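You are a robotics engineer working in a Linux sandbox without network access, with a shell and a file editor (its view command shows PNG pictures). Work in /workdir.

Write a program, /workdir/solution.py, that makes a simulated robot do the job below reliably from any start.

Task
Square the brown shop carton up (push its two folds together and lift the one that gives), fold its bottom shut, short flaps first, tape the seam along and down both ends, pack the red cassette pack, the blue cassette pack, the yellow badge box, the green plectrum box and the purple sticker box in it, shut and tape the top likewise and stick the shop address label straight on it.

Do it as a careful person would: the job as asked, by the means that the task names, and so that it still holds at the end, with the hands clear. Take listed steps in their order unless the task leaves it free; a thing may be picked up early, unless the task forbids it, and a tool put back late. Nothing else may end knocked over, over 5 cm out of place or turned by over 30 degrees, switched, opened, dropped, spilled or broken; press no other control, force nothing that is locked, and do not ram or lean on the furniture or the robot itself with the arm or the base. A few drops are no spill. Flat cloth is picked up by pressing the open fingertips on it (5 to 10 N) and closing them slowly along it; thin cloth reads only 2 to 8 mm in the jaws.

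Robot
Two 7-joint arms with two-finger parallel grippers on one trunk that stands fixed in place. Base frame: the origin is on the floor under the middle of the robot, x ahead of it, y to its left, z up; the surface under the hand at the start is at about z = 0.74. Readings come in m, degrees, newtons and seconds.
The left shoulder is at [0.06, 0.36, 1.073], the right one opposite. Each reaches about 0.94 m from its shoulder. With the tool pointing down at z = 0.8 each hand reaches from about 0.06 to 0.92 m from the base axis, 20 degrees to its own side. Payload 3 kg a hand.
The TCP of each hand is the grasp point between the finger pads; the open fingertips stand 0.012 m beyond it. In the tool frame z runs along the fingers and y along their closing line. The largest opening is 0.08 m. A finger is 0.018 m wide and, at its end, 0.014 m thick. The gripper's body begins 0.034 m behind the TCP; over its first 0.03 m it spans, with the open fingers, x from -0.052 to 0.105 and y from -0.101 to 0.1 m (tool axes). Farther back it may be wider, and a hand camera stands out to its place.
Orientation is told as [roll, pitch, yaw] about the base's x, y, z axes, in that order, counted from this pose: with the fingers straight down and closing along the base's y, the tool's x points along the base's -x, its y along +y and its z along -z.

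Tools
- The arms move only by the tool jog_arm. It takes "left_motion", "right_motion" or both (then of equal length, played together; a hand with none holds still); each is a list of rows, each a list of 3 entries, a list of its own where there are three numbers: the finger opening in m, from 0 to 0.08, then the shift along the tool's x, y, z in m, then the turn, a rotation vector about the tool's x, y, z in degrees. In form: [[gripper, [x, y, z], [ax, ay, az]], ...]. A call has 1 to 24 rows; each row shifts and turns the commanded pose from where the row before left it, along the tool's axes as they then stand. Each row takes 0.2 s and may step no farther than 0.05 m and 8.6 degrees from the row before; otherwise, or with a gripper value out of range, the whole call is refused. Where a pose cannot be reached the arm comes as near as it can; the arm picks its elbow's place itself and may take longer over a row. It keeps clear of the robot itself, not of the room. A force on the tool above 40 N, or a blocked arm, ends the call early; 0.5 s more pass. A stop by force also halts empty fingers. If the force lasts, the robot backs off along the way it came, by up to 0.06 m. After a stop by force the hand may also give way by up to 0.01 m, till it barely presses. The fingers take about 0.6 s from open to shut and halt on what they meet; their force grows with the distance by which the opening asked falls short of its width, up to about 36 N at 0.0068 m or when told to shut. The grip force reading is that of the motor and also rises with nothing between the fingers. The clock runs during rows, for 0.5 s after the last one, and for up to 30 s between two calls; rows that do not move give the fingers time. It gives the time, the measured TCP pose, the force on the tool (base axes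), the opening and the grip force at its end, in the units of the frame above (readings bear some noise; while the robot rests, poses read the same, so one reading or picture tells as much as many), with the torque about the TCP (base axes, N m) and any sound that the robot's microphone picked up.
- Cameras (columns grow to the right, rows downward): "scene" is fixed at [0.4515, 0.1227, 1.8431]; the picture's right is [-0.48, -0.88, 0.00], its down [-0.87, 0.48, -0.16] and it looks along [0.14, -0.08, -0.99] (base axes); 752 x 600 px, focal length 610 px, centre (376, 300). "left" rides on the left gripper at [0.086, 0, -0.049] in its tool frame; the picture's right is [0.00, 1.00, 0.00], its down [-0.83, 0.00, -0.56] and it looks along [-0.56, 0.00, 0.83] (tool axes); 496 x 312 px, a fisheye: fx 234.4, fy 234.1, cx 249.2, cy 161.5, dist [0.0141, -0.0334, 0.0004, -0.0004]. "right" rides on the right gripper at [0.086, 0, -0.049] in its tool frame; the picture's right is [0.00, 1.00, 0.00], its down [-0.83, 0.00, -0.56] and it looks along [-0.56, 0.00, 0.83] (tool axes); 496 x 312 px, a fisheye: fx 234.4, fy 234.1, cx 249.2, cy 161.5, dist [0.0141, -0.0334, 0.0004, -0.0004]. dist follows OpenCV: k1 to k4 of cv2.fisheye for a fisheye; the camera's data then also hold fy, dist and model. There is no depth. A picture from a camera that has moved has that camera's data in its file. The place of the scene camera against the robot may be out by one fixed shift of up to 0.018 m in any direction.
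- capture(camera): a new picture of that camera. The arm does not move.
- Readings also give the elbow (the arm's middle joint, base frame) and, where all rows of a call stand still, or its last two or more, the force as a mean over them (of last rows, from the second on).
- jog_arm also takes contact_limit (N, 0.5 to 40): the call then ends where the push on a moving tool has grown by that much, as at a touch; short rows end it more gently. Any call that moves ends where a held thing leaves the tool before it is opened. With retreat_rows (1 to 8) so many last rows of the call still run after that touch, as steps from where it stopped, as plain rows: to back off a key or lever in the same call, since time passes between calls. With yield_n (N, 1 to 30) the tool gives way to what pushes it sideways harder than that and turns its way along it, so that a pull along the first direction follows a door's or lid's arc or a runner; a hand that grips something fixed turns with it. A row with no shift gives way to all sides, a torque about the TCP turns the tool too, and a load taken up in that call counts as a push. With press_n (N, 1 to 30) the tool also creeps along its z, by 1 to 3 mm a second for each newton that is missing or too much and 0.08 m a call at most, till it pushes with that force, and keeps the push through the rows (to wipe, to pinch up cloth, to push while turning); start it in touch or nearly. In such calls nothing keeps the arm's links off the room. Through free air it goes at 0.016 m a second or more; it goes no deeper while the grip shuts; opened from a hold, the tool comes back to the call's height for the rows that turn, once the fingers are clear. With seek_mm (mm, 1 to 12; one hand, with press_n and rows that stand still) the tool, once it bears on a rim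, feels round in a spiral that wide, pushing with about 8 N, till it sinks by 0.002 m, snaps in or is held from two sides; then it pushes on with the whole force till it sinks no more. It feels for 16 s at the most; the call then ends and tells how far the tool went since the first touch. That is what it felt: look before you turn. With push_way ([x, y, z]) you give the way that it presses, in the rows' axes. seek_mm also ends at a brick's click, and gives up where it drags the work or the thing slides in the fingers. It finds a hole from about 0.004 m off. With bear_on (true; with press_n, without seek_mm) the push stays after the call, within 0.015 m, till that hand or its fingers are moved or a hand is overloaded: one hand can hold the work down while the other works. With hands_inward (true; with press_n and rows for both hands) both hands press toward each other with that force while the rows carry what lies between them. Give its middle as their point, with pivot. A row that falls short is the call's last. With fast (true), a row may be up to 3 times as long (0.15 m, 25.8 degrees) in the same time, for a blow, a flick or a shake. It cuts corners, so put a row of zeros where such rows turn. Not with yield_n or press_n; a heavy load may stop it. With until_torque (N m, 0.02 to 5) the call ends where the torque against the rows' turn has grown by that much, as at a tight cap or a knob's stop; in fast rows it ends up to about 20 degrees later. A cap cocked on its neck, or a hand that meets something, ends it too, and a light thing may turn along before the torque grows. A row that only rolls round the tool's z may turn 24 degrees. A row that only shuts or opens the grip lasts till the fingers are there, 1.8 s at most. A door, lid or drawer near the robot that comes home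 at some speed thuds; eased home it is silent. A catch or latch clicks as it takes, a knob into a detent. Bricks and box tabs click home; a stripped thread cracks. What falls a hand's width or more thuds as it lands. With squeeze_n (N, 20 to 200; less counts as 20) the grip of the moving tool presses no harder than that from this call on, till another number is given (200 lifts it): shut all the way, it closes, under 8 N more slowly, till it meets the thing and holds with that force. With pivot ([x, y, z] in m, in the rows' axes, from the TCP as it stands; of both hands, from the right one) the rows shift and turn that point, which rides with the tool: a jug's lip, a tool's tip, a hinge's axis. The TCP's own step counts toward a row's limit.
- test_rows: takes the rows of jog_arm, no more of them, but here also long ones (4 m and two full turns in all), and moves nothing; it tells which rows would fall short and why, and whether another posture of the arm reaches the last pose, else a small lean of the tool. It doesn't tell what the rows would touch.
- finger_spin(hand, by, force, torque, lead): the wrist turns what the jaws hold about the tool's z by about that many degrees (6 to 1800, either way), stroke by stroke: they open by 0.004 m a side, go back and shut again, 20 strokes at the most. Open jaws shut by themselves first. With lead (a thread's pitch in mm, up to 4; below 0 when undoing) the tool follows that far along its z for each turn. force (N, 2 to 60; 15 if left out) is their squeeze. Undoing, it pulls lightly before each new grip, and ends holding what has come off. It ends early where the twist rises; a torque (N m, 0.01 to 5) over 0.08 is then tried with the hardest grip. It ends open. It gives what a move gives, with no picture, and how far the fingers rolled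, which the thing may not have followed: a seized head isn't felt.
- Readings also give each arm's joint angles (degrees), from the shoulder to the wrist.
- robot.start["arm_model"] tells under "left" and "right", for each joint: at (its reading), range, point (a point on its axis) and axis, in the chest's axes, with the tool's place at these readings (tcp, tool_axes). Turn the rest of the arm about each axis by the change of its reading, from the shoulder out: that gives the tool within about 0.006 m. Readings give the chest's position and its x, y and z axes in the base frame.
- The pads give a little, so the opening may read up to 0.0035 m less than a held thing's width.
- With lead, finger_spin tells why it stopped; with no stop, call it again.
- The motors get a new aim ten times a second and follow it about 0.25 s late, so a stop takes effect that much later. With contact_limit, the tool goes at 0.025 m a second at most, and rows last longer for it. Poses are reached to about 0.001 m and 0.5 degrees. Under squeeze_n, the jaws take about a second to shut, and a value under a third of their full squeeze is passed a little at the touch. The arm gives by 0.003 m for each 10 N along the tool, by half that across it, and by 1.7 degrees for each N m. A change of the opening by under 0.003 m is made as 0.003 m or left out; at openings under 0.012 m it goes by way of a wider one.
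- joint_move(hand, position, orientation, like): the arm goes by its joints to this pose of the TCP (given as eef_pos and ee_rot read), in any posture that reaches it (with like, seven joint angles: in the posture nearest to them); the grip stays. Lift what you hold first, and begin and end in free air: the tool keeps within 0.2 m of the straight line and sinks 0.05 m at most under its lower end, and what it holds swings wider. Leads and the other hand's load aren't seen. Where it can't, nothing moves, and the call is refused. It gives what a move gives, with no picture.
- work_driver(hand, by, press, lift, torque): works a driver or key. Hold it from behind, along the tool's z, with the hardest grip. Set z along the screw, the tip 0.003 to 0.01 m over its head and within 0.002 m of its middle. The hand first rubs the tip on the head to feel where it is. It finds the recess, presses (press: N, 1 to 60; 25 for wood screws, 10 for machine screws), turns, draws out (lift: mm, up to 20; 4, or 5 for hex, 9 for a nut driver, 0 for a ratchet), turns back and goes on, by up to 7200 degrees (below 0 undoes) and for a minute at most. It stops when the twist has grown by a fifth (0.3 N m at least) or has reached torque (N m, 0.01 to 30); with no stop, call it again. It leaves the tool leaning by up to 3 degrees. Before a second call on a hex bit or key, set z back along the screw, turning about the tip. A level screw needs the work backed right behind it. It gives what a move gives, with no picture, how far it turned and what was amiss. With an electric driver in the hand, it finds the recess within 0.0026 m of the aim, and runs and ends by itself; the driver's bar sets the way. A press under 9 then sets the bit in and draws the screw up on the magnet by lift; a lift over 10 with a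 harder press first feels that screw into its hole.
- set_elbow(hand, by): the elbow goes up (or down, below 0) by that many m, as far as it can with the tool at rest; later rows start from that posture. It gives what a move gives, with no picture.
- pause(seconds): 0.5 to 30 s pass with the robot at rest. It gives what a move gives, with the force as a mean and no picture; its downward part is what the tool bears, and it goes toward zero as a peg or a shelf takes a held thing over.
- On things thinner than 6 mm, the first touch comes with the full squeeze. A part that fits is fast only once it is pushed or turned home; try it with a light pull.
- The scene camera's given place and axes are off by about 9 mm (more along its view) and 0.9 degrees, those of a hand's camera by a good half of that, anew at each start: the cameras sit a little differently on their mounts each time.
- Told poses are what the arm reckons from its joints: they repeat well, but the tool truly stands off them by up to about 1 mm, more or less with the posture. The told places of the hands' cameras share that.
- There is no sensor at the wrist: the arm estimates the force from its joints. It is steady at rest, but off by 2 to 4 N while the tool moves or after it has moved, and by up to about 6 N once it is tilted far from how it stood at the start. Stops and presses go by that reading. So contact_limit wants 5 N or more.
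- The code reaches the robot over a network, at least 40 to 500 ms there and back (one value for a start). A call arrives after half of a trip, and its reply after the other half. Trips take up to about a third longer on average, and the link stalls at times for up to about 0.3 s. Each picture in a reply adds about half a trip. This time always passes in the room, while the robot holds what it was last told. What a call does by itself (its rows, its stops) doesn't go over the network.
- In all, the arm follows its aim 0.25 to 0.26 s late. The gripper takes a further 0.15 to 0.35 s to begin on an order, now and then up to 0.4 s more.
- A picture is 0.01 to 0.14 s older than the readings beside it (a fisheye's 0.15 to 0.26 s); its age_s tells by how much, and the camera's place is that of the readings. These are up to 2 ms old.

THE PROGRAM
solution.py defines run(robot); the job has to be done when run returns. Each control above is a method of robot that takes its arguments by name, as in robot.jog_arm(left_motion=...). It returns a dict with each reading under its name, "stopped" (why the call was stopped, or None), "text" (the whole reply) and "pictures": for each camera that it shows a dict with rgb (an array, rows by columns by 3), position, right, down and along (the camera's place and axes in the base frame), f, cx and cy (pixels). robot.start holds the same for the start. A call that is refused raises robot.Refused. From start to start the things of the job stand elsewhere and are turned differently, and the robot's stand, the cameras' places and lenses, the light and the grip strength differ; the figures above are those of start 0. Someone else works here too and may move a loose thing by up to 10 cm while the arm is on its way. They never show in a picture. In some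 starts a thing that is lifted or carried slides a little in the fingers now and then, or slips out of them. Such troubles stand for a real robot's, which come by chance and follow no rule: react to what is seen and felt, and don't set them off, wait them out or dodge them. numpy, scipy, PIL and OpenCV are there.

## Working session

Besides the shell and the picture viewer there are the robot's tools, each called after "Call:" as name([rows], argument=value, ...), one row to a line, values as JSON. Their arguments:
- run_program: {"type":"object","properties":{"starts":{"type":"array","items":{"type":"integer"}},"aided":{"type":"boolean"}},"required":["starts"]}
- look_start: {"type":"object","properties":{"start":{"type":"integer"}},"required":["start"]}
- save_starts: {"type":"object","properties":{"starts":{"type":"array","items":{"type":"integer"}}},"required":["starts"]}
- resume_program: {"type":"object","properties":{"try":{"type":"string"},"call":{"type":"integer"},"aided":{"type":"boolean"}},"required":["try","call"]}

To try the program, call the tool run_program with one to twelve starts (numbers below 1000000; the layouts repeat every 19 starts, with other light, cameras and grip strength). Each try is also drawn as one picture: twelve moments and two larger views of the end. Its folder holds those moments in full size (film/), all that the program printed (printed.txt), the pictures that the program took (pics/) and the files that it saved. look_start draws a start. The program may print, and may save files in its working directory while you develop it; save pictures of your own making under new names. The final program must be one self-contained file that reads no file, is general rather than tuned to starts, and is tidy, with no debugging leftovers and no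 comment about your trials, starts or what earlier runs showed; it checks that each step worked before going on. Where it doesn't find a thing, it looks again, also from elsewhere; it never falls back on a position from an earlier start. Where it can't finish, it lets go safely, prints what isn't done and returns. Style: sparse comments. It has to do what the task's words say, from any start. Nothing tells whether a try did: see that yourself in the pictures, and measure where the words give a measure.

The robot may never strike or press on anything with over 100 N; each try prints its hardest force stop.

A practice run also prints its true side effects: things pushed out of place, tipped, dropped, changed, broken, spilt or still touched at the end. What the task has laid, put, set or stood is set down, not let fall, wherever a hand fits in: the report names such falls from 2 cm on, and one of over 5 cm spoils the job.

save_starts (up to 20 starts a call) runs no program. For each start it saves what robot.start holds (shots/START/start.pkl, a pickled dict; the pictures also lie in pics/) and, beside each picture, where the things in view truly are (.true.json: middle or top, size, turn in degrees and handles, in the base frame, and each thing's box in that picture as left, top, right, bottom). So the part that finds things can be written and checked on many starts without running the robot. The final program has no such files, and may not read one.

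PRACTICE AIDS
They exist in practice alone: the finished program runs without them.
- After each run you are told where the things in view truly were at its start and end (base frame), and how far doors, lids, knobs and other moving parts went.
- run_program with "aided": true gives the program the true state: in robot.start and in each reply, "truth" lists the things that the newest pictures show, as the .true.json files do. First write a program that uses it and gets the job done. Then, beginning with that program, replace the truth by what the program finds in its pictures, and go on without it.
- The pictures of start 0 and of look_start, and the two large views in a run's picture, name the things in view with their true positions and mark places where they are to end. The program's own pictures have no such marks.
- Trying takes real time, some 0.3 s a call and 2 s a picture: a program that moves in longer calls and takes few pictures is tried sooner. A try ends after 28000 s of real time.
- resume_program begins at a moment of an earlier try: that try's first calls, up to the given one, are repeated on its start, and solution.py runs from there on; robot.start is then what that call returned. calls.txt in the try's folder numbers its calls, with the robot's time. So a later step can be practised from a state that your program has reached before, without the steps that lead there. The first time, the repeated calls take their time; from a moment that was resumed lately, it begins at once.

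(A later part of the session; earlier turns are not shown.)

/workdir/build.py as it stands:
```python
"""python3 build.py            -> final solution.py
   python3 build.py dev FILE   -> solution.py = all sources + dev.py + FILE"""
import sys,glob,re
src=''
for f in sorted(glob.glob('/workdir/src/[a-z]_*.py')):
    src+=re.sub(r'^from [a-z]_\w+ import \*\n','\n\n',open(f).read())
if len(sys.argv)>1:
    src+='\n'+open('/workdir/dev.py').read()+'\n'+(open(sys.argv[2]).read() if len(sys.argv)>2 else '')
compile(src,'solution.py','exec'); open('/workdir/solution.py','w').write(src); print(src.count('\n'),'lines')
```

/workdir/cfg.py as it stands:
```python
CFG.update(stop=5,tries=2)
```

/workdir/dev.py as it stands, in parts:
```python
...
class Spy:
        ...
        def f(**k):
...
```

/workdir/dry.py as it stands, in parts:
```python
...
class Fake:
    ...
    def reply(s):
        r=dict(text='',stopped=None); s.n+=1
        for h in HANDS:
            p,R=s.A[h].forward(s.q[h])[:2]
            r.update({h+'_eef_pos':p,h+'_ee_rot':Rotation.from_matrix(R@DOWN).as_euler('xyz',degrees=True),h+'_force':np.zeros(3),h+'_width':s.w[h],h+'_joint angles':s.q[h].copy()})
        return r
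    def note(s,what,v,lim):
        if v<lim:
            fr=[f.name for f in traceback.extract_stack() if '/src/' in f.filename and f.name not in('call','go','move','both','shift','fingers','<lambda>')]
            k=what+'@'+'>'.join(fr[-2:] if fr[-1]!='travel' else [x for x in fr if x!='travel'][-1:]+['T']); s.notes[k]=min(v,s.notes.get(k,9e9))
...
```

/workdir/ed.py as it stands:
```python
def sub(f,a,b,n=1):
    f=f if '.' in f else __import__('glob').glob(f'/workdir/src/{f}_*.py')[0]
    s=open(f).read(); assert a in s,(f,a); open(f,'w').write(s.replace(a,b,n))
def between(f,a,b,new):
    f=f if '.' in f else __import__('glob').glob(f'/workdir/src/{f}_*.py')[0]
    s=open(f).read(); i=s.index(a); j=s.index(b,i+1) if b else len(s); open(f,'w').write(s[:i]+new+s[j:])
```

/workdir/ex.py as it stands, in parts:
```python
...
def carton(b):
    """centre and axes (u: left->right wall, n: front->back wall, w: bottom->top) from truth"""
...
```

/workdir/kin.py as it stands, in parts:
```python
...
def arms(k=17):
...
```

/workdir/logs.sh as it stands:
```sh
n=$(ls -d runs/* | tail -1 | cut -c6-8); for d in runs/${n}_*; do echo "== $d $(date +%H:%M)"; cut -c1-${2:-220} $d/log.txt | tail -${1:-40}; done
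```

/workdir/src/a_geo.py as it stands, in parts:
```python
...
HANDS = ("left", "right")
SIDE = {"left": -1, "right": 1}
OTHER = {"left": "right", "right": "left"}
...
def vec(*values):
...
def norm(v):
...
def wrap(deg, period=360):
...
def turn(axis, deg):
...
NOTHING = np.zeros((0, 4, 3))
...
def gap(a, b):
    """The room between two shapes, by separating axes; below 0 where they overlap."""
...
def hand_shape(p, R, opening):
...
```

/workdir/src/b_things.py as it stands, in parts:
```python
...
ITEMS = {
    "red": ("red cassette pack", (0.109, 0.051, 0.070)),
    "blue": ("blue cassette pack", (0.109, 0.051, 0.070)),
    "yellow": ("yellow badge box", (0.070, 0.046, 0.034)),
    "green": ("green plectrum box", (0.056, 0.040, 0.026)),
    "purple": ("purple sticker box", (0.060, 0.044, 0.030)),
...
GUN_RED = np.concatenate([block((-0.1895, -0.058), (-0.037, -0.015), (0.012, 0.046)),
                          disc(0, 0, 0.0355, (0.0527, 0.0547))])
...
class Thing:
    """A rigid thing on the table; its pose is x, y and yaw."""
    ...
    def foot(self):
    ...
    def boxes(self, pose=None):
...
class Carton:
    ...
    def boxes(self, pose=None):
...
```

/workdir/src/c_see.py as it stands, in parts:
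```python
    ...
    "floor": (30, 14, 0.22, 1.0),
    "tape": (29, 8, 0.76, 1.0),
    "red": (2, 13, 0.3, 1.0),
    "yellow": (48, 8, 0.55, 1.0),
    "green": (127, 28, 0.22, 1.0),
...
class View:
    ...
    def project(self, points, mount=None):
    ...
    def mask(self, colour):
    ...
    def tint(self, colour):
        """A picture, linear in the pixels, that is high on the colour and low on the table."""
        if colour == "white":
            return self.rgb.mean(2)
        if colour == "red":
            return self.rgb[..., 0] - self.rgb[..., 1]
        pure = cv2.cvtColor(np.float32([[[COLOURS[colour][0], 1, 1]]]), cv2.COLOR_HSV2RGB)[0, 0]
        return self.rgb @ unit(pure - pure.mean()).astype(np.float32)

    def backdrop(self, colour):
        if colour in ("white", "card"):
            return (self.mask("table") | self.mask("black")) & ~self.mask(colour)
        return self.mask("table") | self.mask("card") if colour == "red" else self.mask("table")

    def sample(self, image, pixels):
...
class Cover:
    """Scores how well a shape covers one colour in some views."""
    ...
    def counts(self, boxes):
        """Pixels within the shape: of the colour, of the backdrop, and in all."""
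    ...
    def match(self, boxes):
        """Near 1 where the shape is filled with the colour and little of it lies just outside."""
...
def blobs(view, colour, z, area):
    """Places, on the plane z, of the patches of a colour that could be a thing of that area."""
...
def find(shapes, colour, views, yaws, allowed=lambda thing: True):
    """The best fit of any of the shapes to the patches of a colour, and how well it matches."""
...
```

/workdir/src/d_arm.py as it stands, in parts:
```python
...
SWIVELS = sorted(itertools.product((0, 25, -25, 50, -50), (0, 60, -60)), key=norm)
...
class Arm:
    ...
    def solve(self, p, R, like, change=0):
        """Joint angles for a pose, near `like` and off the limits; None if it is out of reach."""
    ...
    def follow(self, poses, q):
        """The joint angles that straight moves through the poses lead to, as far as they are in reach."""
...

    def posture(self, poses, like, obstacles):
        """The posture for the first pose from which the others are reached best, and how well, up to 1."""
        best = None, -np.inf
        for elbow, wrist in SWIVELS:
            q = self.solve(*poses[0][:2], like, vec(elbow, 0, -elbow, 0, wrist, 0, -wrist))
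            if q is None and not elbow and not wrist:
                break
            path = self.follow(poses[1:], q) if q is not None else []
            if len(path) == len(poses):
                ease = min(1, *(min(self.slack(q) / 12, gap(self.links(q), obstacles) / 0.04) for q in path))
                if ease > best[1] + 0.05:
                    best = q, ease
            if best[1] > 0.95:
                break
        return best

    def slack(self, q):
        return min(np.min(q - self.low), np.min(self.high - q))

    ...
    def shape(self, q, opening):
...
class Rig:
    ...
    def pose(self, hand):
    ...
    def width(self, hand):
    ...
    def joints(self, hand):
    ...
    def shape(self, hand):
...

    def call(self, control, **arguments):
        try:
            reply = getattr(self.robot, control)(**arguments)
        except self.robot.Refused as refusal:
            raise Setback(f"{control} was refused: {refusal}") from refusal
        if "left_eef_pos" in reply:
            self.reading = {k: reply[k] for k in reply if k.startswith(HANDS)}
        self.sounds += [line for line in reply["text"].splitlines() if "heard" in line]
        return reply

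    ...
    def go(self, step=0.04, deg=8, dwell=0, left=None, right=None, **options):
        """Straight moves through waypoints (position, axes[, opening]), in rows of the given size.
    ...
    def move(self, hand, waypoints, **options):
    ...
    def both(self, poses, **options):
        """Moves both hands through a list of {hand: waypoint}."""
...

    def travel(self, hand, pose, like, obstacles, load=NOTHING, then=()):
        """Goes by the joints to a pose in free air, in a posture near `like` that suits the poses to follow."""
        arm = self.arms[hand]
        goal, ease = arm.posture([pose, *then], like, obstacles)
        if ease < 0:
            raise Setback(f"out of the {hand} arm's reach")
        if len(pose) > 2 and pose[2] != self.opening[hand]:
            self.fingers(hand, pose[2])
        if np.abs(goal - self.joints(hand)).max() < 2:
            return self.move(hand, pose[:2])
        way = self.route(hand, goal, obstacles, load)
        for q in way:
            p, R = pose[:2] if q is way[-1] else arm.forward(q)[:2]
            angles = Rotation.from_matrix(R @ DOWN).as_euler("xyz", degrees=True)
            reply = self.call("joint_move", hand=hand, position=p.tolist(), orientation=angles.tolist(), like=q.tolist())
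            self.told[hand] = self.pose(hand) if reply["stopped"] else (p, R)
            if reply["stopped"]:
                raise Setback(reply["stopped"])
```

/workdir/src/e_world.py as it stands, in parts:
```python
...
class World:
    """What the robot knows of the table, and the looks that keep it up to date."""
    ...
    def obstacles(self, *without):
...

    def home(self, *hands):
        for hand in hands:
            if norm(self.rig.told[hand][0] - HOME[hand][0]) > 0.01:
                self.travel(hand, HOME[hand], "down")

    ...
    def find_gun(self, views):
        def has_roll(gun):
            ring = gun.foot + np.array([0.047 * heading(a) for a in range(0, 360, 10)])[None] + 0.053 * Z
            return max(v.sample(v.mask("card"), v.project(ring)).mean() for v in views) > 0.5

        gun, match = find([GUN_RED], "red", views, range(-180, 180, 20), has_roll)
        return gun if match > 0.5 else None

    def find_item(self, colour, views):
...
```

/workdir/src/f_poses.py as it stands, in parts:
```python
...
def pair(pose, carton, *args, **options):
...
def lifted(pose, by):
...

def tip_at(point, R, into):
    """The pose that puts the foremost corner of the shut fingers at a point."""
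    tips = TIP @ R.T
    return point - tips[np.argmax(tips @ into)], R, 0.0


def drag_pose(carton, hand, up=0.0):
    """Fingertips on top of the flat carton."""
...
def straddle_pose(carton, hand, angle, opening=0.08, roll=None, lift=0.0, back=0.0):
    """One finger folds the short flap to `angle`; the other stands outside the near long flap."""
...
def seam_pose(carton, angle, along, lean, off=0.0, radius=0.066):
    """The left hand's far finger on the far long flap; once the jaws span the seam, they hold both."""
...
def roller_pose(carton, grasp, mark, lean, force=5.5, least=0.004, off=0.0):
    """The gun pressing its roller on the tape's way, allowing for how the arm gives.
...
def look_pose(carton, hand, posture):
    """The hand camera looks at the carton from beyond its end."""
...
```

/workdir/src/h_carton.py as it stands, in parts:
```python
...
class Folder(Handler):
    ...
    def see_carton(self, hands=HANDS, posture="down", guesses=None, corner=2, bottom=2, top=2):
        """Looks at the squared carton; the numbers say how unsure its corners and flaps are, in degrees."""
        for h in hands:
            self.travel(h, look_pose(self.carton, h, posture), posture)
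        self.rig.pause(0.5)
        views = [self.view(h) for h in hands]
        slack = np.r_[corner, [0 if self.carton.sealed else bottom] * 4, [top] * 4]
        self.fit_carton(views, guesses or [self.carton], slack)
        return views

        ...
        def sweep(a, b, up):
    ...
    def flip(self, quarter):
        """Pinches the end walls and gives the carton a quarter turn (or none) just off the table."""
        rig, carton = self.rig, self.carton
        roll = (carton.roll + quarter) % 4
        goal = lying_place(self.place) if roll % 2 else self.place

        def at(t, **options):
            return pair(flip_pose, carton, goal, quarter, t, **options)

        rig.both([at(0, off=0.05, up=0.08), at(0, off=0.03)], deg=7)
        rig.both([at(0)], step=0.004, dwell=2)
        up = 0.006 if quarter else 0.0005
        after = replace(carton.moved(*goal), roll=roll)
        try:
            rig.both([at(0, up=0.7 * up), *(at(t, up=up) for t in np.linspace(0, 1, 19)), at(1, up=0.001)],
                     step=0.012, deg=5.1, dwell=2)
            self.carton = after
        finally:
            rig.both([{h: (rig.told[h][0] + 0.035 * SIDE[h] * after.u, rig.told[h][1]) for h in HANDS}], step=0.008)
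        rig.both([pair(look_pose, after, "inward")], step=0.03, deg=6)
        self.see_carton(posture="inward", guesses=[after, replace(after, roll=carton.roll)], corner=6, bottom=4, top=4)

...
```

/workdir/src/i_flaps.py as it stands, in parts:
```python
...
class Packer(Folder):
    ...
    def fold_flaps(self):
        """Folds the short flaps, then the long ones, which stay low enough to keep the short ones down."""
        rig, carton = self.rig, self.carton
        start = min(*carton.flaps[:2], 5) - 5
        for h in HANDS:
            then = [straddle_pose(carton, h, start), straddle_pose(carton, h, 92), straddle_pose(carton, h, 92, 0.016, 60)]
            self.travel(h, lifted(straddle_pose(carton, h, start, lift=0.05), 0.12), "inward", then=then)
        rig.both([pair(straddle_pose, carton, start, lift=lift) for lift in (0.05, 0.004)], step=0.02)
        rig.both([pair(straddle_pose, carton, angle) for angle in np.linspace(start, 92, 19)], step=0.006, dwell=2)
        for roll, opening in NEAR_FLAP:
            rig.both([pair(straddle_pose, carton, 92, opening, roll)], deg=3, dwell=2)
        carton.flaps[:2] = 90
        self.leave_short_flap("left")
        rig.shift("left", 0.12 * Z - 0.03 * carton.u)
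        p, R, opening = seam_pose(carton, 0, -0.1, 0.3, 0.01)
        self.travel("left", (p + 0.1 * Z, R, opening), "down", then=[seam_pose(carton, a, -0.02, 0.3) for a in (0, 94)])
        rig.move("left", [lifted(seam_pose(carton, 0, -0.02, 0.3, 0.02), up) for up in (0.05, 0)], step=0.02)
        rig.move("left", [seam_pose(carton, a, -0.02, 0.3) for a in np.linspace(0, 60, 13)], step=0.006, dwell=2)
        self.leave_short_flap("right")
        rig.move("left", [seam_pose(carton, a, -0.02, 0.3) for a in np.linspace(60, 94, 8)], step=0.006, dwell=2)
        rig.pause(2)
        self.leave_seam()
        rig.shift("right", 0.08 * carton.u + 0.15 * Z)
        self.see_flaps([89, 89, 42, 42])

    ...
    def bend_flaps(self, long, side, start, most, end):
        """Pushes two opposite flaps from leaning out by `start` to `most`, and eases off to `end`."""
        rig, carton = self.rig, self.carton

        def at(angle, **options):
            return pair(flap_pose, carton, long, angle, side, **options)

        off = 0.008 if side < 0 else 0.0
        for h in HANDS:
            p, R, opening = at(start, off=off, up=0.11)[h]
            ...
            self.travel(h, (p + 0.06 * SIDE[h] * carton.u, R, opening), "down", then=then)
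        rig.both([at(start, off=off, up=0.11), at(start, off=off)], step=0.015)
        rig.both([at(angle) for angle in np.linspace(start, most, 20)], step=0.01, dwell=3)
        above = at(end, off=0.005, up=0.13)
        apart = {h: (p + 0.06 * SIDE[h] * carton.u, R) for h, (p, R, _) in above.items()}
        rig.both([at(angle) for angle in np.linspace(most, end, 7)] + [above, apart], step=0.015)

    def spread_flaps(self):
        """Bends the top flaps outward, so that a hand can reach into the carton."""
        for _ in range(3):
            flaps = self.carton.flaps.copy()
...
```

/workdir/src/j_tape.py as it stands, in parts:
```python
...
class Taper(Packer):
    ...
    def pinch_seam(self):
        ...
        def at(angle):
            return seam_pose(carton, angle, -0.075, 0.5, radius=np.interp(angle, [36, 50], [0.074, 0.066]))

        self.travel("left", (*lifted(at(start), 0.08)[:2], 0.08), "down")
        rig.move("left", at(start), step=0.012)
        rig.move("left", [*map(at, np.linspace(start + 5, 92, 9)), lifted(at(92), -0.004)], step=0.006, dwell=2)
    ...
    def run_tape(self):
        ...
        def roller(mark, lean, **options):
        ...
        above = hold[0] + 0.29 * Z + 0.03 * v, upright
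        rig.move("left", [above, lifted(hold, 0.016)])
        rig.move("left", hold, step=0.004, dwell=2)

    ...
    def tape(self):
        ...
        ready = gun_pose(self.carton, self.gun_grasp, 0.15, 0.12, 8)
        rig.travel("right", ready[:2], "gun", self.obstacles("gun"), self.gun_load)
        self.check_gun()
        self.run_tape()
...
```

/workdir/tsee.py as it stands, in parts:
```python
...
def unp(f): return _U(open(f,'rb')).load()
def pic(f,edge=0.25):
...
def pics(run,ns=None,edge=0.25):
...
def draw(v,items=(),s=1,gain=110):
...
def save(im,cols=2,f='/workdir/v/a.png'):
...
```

```bash
cd /workdir
python3 - <<'E'
from ed import *
between('d','    def posture(self','    def slack(','''    def posture(self, poses, like, obstacles, beside=NOTHING):
        """The posture for the first pose from which the others are reached best, and how well, up to 1."""
        def ease(q):
            links = self.links(q)
            return min(1, self.slack(q) / 12, gap(links, obstacles) / 0.04, 2 ** (gap(links, beside) / 0.06 - 1.2))

        best = None, -np.inf
        for elbow, wrist in SWIVELS:
            q = self.solve(*poses[0][:2], like, vec(elbow, 0, -elbow, 0, wrist, 0, -wrist))
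            if q is None and not elbow and not wrist:
                break
            path = self.follow(poses[1:], q) if q is not None else []
            worst = min(map(ease, path)) if len(path) == len(poses) else -np.inf
            if worst > best[1] + 0.03:
                best = q, worst
            if best[1] > 0.95:
                break
        return best

''')
sub('d','''    def call(self, control''','''    def sweep(self, hand, poses):
        """The room that an arm will take at these poses."""
        arm = self.arms[hand]
        return np.concatenate([arm.shape(q, self.width(hand)) for q in arm.follow(poses, self.joints(hand))])

    def call(self, control''')
sub('d','load=NOTHING, then=()):','load=NOTHING, then=(), beside=NOTHING):')
sub('d','arm.posture([pose, *then], like, obstacles)','arm.posture([pose, *then], like, obstacles, beside)')
sub('e','''    def home(self''','''    def bring_both(self, poses, like):
        """Takes the hands to the first of some pairs of poses, in postures that suit the rest."""
        rig, ways = self.rig, {h: [pose[h] for pose in poses] for h in HANDS}
        room = {h: gap(hand_shape(*ways[h][0]), rig.shape(OTHER[h])) for h in HANDS}
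        first = max(HANDS, key=room.get)
        second = OTHER[first]
        if room[first] < 0.02:
            self.home(second)
        beside = np.concatenate([hand_shape(*pose[:2], 0) for pose in ways[second]])
        self.travel(first, ways[first][0], like, then=ways[first][1:], beside=beside)
        self.travel(second, ways[second][0], like, then=ways[second][1:], beside=rig.sweep(first, ways[first][1:]))

    def home(self''')
sub('h','''        for h in HANDS:
            p, R, _ = drag_pose(self.carton, h, 0.25)
            self.travel(h, (p + 0.06 * SIDE[h] * self.carton.u, R, 0.06), "down")
''','''        above = apart(self.carton, pair(drag_pose, self.carton, 0.25), 0.06)
        self.bring_both([above, pair(drag_pose, self.carton), pair(drag_pose, self.flat_place)], "down")
''')
sub('f','''def tip_at(''','''def apart(carton, poses, by):
    return {h: (pose[0] + by * SIDE[h] * carton.u, *pose[1:]) for h, pose in poses.items()}


def tip_at(''')
sub('h','''        for h in hands:
            self.travel(h, look_pose(self.carton, h, posture), posture)
''','''        if len(hands) == 1:
            self.travel(hands[0], look_pose(self.carton, hands[0], posture), posture)
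        else:
            self.bring_both([pair(look_pose, self.carton, posture)], posture)
''')
sub('h','''            rig.both([{h: (rig.told[h][0] + 0.035 * SIDE[h] * after.u, rig.told[h][1]) for h in HANDS}], step=0.008)''','''            rig.both([apart(after, rig.told, 0.035)], step=0.008)''')
between('i','''        for h in HANDS:
            then = [straddle''','''        rig.both([pair(straddle_pose, carton, start, lift=lift)''','''        above = {h: lifted(straddle_pose(carton, h, start, lift=0.05), 0.12) for h in HANDS}
        self.bring_both([above, *(pair(straddle_pose, carton, *args) for args in ([start], [92], [92, 0.016, 60]))], "inward")
''')
between('i','''        for h in HANDS:
            p, R, opening = at(start, off''','''        rig.both([at(start, off=off, up=0.11)''','''        self.bring_both([apart(carton, at(start, off=off, up=0.11), 0.06), at(start), at(most), at(end, up=0.13)], "down")
''')
between('i','''        apart = {h''','''    def spread_flaps''','''        rig.both([at(angle) for angle in np.linspace(most, end, 7)] + [above, apart(carton, above, 0.06)], step=0.015)

''')
sub('i','''(p + 0.1 * Z, R, opening), "down", then=[seam_pose(carton, a, -0.02, 0.3) for a in (0, 94)])''','''(p + 0.1 * Z, R, opening), "down", then=[seam_pose(carton, a, -0.02, 0.3) for a in (0, 94)],
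                    beside=rig.shape("right"))''')
sub('j','-0.075, 0.5, radius','-0.075, 0.62, radius')
sub('j','''        self.travel("left", (*lifted(at(start), 0.08)[:2], 0.08), "down")
''','''        beside = hand_shape(*roller_pose(carton, self.gun_grasp, 1.3, 8))
        self.travel("left", (*lifted(at(start), 0.08)[:2], 0.08), "down", then=[at(92)], beside=beside)
''')
sub('j','''        rig.travel("right", ready[:2], "gun", self.obstacles("gun"), self.gun_load)
''','''        then = [roller_pose(self.carton, self.gun_grasp, *at) for at in ((-0.044, 8), (1.3, 8), (2, 57), (3.05, 70), (3.05, 28))]
        rig.travel("right", ready[:2], "gun", self.obstacles("gun", "carton"), self.gun_load, then)
''')
sub('j','self.obstacles("gun", "carton"), self.gun_load, then)','self.obstacles("gun"), self.gun_load, then)')
sub('j','''        rig.move("left", [above, lifted(hold, 0.016)])
''','''        beside = rig.sweep("right", [roller(3, 70), roller(3.05, 70), roller(3.05, 28)])
        self.travel("left", aside, "down", then=[above, hold], beside=beside)
        rig.move("left", [above, lifted(hold, 0.016)])
''')
sub('dry.py',"if '/src/' in f.filename and f.name not in('call',","if '/src/' in f.filename and f.name not in('call','play',")
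E
W=300 python3 dry.py 4 9; V=1 python3 dry.py 4 | awk '{k=$2 $4 $5; if(!(k in m)||$3<m[k]){m[k]=$3;l[k]=$0}} END{for(k in l)print l[k]}' | sort -n | cut -c1-150 | head -5; python3 build.py dev x_job.py
```

```text
4 [  0.455  -0.08  -90.   ] s0.143 n199 13s !! [4] Setback('no free way for the right arm') close_end:157>tape:149>return_gun:55>travel:275>route:262 arms@tape>run_tape=-7
9 [  0.47  -0.06 -90.  ] s0.07 n500 15s arms@drag=-13 arms@tape>run_tape=-1 arms@spread_flaps>bend_flaps=-3
4 [  0.455  -0.08  -90.   ] s0.143 n199 12s !! [4] Setback('no free way for the right arm') close_end:157>tape:149>return_gun:55>travel:275>route:262 
188 run_tape:127 -5 Lfore Rfore [ 11.  34.  45. 106. -30.  53. -20.] [  33.   51.   49.  100. -113.  109. -118.]
196 run_tape:134 -7 Lfore Rfore [ 11.  34.  45. 106. -30.  53. -20.] [  26.   44.   57.  103. -110.  104. -103.]
2214 lines
```

Call:
resume_program(try="092_start4", call=161, aided=true)

```text
start 4: the program ran to its end; ended at 555 s after 140 calls; force stops 0; side effects: shop carton back bottom is still touched; shop carton front bottom is still touched; shop gun is still touched; picture: runs/096_start4/film.png
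truly, at the start (base frame, m): brown shop carton middle [0.47, -0.081, 0.742], turned -88.0 degrees; red cassette pack middle [0.516, 0.155, 0.775], turned -113.0 degrees; brown shop carton inside top [0.428, -0.083, 0.823], turned -88.0 degrees; blue cassette pack middle [0.498, 0.314, 0.775], turned 127.0 degrees; yellow badge box middle [0.755, -0.036, 0.757], turned -106.0 degrees; green plectrum box middle [0.762, 0.224, 0.753], turned 164.0 degrees; purple sticker box middle [0.728, -0.178, 0.755], turned -155.0 degrees; shop address label middle [0.645, 0.118, 0.815], turned -90.0 degrees; brown shop carton back top flap middle [0.563, -0.239, 0.751], turned to 0.0 degrees (shut 90.0, open 0.0); brown shop carton right top flap middle [0.56, -0.269, 0.745], turned to -0.0 degrees (shut 90.0, open 0.0); brown shop carton back wall middle [0.474, -0.241, 0.751], turned to 178.0 degrees (shut 90.0, open 0.0); label feeder middle [0.671, 0.118, 0.777], turned -90.0 degrees; brown shop carton right wall middle [0.475, -0.272, 0.745], turned to 2.0 degrees (shut 90.0, open 0.0); brown shop carton front top flap middle [0.559, -0.079, 0.742], turned to 0.0 degrees (shut 90.0, open 0.0); brown shop carton left top flap middle [0.554, -0.049, 0.748], turned to 0.0 degrees (shut 90.0, open 0.0); red tape gun middle [0.636, -0.452, 0.769], turned 12.0 degrees
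truly, at the end (base frame, m): brown shop carton middle [0.373, -0.075, 0.869], turned -85.0 degrees; red cassette pack middle [0.647, 0.29, 0.775], turned -180.0 degrees; brown shop carton inside top [0.454, -0.068, 0.911], turned -85.0 degrees; blue cassette pack middle [0.498, 0.314, 0.775], turned 127.0 degrees; yellow badge box middle [0.755, -0.036, 0.757], turned -106.0 degrees; green plectrum box middle [0.771, 0.31, 0.753], turned 180.0 degrees; purple sticker box middle [0.728, -0.178, 0.755], turned -155.0 degrees; shop address label middle [0.645, 0.118, 0.815], turned -90.0 degrees; brown shop carton left bottom flap middle [0.447, 0.0, 0.913], turned to 90.0 degrees (shut 90.0, open 0.0); red tape gun middle [0.458, -0.142, 1.078], turned -86.0 degrees; brown shop carton left wall middle [0.445, 0.04, 0.869], turned to 87.6 degrees (shut 90.0, open 0.0); brown shop carton front bottom flap middle [0.414, -0.072, 0.917], turned to 90.3 degrees (shut 90.0, open 0.0); brown shop carton back bottom flap middle [0.496, -0.071, 0.917], turned to 90.3 degrees (shut 90.0, open 0.0); brown shop carton back wall middle [0.537, -0.067, 0.869], turned to 92.4 degrees (shut 90.0, open 0.0); brown shop carton right bottom flap middle [0.462, -0.142, 0.913], turned to 90.0 degrees (shut 90.0, open 0.0); brown shop carton left top flap middle [0.445, 0.04, 0.784], turned to -0.0 degrees (shut 90.0, open 0.0)
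truly, parts that move: brown shop carton back top flap turns from 90 (shut) to 0 (open) degrees: 0 at the start, 0 to 1.9 on the way, 1.2 at the end; brown shop carton right top flap turns from 90 (shut) to 0 (open) degrees: -0 at the start, -0 to -0 on the way, 0 at the end; brown shop carton back wall turns from 90 (shut) to 0 (open) degrees: 178 at the start, 87.6 to 178 on the way, 92.4 at the end; brown shop carton right wall turns from 90 (shut) to 0 (open) degrees: 2 at the start, 2 to 92.4 on the way, 87.6 at the end; brown shop carton front top flap turns from 90 (shut) to 0 (open) degrees: 0 at the start, -1.3 to 1.1 on the way, 1.1 at the end; brown shop carton left top flap turns from 90 (shut) to 0 (open) degrees: 0 at the start, 0 to 0 on the way, -0 at the end; brown shop carton left bottom flap turns from 90 (shut) to 0 (open) degrees: 0 at the start, 0 to 91.5 on the way, 90 at the end; brown shop carton right bottom flap turns from 90 (shut) to 0 (open) degrees: 0.1 at the start, 0.1 to 94.2 on the way, 90 at the end
```

```bash
cd /workdir; ./logs.sh 60 260
```

```text
== runs/096_start4 04:26
[4] shut and tape its bottom n161 t279 cpu0
  fit n173 m0.96 r2 0.457 -0.077 -91.6 w91 -6 -2 -1 -1 1 1 3 2 | err 1,-0,1,0.1 91 b 0 0 0 0 t -0 0 0? 0?
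   STOP 184 stopped in row 4 (right hand): the held thing left the tool; the commanded pose is now the measured one
   .184 gap136 y0.45 L 416 15 956 F1,1,3 q1,4,27,148,106,63,73 R 406 -166 952 F2,4,6 q18,-4,-15,158,87,74,73 
   STOP 186 stopped in row 3 (right hand): the held thing left the tool; the commanded pose is now the measured one
   .186 gap139 y0.45 L 423 15 948 F1,1,6 q1,7,26,146,104,63,84 R 416 -167 947 F-0,3,6 q17,-1,-15,156,87,75,83 
  fit n217 m0.98 r2 0.454 -0.069 -85.0 w88 101 86 49 49 1 0 5 3 | err 2,-1,1,-0.1 88 b 89 89 49 50 t -0 0? 1? 1?
  fold_flaps n217 
  find_gun n221 red tape gun:-
  find_gun n225 red tape gun:-
  find_gun n228 red:1,1,-1?
  take_gun n233 
  fit n237 m0.96 r2 0.454 -0.071 -85.4 w87 101 86 49 49 0 0 6 1 | err 1,-1,1,0.3 88 b 89 89? 49 50 t -0 0? 1? 1?
  pinch_seam n241 
  bear_on[5, 10] n248 0.0000 F[-0.8 -1.5  7.7] ['heard: rip', 'heard: rip, rip, rip']
  !! n249 Setback('the left arm would touch the wall') close_end:2041>tape:2032>g:2162>run_tape:1996>move:869>go:833>mind_wall:862
  return_gun n260 
  fit n269 m0.97 r2 0.454 -0.070 -85.2 w88 90 83 90 91 0 0 6 2 | err 1,-1,1,0.0 88 b 90 90 90 90 t -0 0 1? 1?
  find_gun n273 red tape gun:-
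  find_gun n277 red tape gun:-
  find_gun n280 red:1,4,0?
  take_gun n285 
  fit n289 m0.98 r2 0.455 -0.071 -85.2 w87 90 84 90 90 0 0 6 2 | err 1,-1,1,0.1 88 b 90 90? 90 90 t -0 0? 1? 1?
  pinch_seam n293 
  bear_on[5, 10] n300 0.0000 F[-0.7  1.1  9. ] ['heard: rip', 'heard: rip, rip']
  !! n301 Setback('the left arm would touch the wall') close_end:2041>tape:2032>g:2162>run_tape:1996>move:869>go:833>mind_wall:862
```

```bash
cd /workdir; python3 - <<'E'
from tsee import *
v=pics('096',[221],0.32)[0]
g=Thing(GUN_RED,np.r_[.636,-.452,12]); g.pose[:2]+=(turn(Z,12)@vec(.036,.009,0))[:2]
print(blobs(v,'red',.78,.006), Cover([v],g.boxes(),'red',.04).counts(g.boxes()), Cover([v],g.boxes(),'red',.04).match(g.boxes()))
t,m=find([GUN_RED],'red',[v],range(-180,180,20)); print(t and t.pose,m,g.pose)
save([draw(v,[(g.boxes(),'red')],1,130),np.dstack([v.mask('red'),v.mask('table'),v.mask('card')]).astype(np.uint8)*200])
E
```

```text
[array([ 0.562, -0.482,  0.78 ]), array([ 0.681, -0.43 ,  0.78 ])] [5850.  125. 6125.] 0.8
[ 0.671 -0.434 12.096] 0.5895196506550219 [ 0.669 -0.436 12.   ]
```

View /workdir/v/a.png

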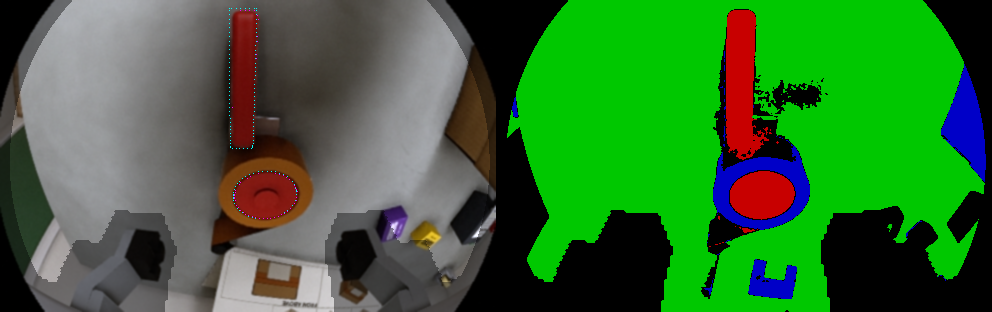

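```bash
cd /workdir; cat > teval.py <<'E'
from tsee import *
import collections,json
from multiprocessing import Pool
def one(f):
    d=unp(f); out=[]
    if not np.abs(d['mount']).sum(): return out
    v=pic(f,.22); w=World.__new__(World); w.gun=None; pos=np.array(d['pic']['position'])
    for c,(n,_) in ITEMS.items():
        t=d['T'].get(n)
        if t and t['centre'][2]<.8 and abs(t.get('tilt',0))<3 and norm(pos-t['centre'])<.4:
            px=v.project(np.array(t['centre']))
            if not(30<px[0]<466 and 25<px[1]<290 and v.clear[int(px[1]),int(px[0])]): continue
            r=w.find_item(c,[v]); out.append((c,f,(norm((r.foot-t['centre'])[:2])*1e3,abs(wrap(r.pose[2]-t['yaw'],180))) if r else None))
    return out
if __name__=='__main__':
    fs=sorted(f for a in sys.argv[1:] for f in glob.glob(f'runs/{a}*/p0*.pkl')); R=collections.defaultdict(list)
    for o in Pool(2).imap(one,fs):
        for c,f,e in o: R[c].append((f,e))
    for c,l in R.items():
        e=np.array([x for _,x in l if x]); print(c,len(l),'missed',sum(x is None for _,x in l),np.percentile(e[:,0],[50,90,100]).round(1),np.percentile(e[:,1],[50,90]).round(1),[f[5:8]+f[-9:-4] for f,x in l if x is None or x[0]>8][:6])
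E
python3 teval.py 08 09; python3 - <<'E'
from ed import *
sub('c','"red": (2, 13, 0.3, 1.0)','"red": (0, 10, 0.48, 1.0)')
sub('c','''        return self.mask("table") | self.mask("card") if colour == "red" else self.mask("table")
''','''        if colour == "red":
            return self.clear & (self.sat < 0.44) | self.mask("card")
        return self.mask("table")
''')
E
python3 teval.py 08 09 | grep red;  python3 - <<'E'
from tsee import *
w=World.__new__(World)
for run,n in(('096',221),('096',273),('096',228),('096',280),('093',219),('093',258)):
    v=pics(run,[n],0.32)[0]; t,m=find([GUN_RED],'red',[v],range(-180,180,20)); g=w.find_gun([v])
    print(n,round(m,2),g and np.r_[g.foot[:2]-(turn(Z,g.pose[2])@vec(.036,.009,0))[:2],g.pose[2]])
E
```

```text
red 29 missed 0 [ 2.8  4.1 11.4] [0.2 2.5] ['083p0058', '084p0058']
blue 9 missed 0 [19.6 21.9 28.1] [30.8 43. ] ['081p0017', '082p0017', '083p0017', '084p0017', '091p0017', '092p0017']
green 25 missed 9 [ 1.1  3.7 13.3] [ 0.6 71.4] ['081p0017', '082p0017', '082p0021', '083p0017', '083p0021', '084p0017']
red 29 missed 7 [ 2.9  9.5 13.2] [ 0.4 14.9] ['082p0027', '082p0045', '082p0058', '083p0027', '083p0045', '084p0027']
221 0.39 None
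273 0.48 None
228 0.43 None
280 0.47 None
219 0.92 [ 0.637 -0.45  11.492]
258 0.93 [ 0.637 -0.449 13.744]
```

```bash
cd /workdir; python3 - <<'E'
from ed import *
sub('c','"red": (0, 10, 0.48, 1.0),','"red": (2, 13, 0.3, 1.0),\n    "gun": (0, 9, 0.5, 1.0),')
sub('c','''        if colour == "red":
            return self.clear & (self.sat < 0.44) | self.mask("card")
        return self.mask("table")
''','''        return self.clear & ~self.mask("gun") if colour == "gun" else self.mask("table")
''')
sub('c','''        if colour == "red":
            return self.rgb[''','''        if colour == "gun":
            return self.rgb[''')
sub('c','    "tape": (29, 8, 0.76, 1.0),\n','')
sub('e','find([GUN_RED], "red", views, range(-180, 180, 20), has_roll)','find([GUN_RED], "gun", views, range(-180, 180, 5), has_roll)')
E
cat > dbg3.py <<'E'
from tsee import *
w=World.__new__(World); ims=[]
for run,n in(('096',221),('096',273),('096',228),('096',280),('093',219),('093',258)):
    v=pics(run,[n],0.32)[0]; t0=time.time(); t,m=find([GUN_RED],'gun',[v],range(-180,180,5)); g=w.find_gun([v])
    print(n,round(m,2),g and np.r_[g.foot[:2]-(turn(Z,g.pose[2])@vec(.036,.009,0))[:2],g.pose[2]],time.time()-t0)
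    if n in(221,228): ims+=[draw(v,[(t.boxes(),'gun')],2,130)[:500,250:750]]
save(ims)
E
python3 dbg3.py
```

```text
221 0.77 [ 0.637 -0.45  11.992] 0.14600157737731934
273 0.91 [ 0.638 -0.449 10.994] 0.13500761985778809
228 0.4 None 0.10752248764038086
280 0.45 None 0.18849635124206543
219 0.91 [ 0.638 -0.45  11.891] 0.09808611869812012
258 0.92 [ 0.638 -0.449 13.88 ] 0.1001121997833252
```

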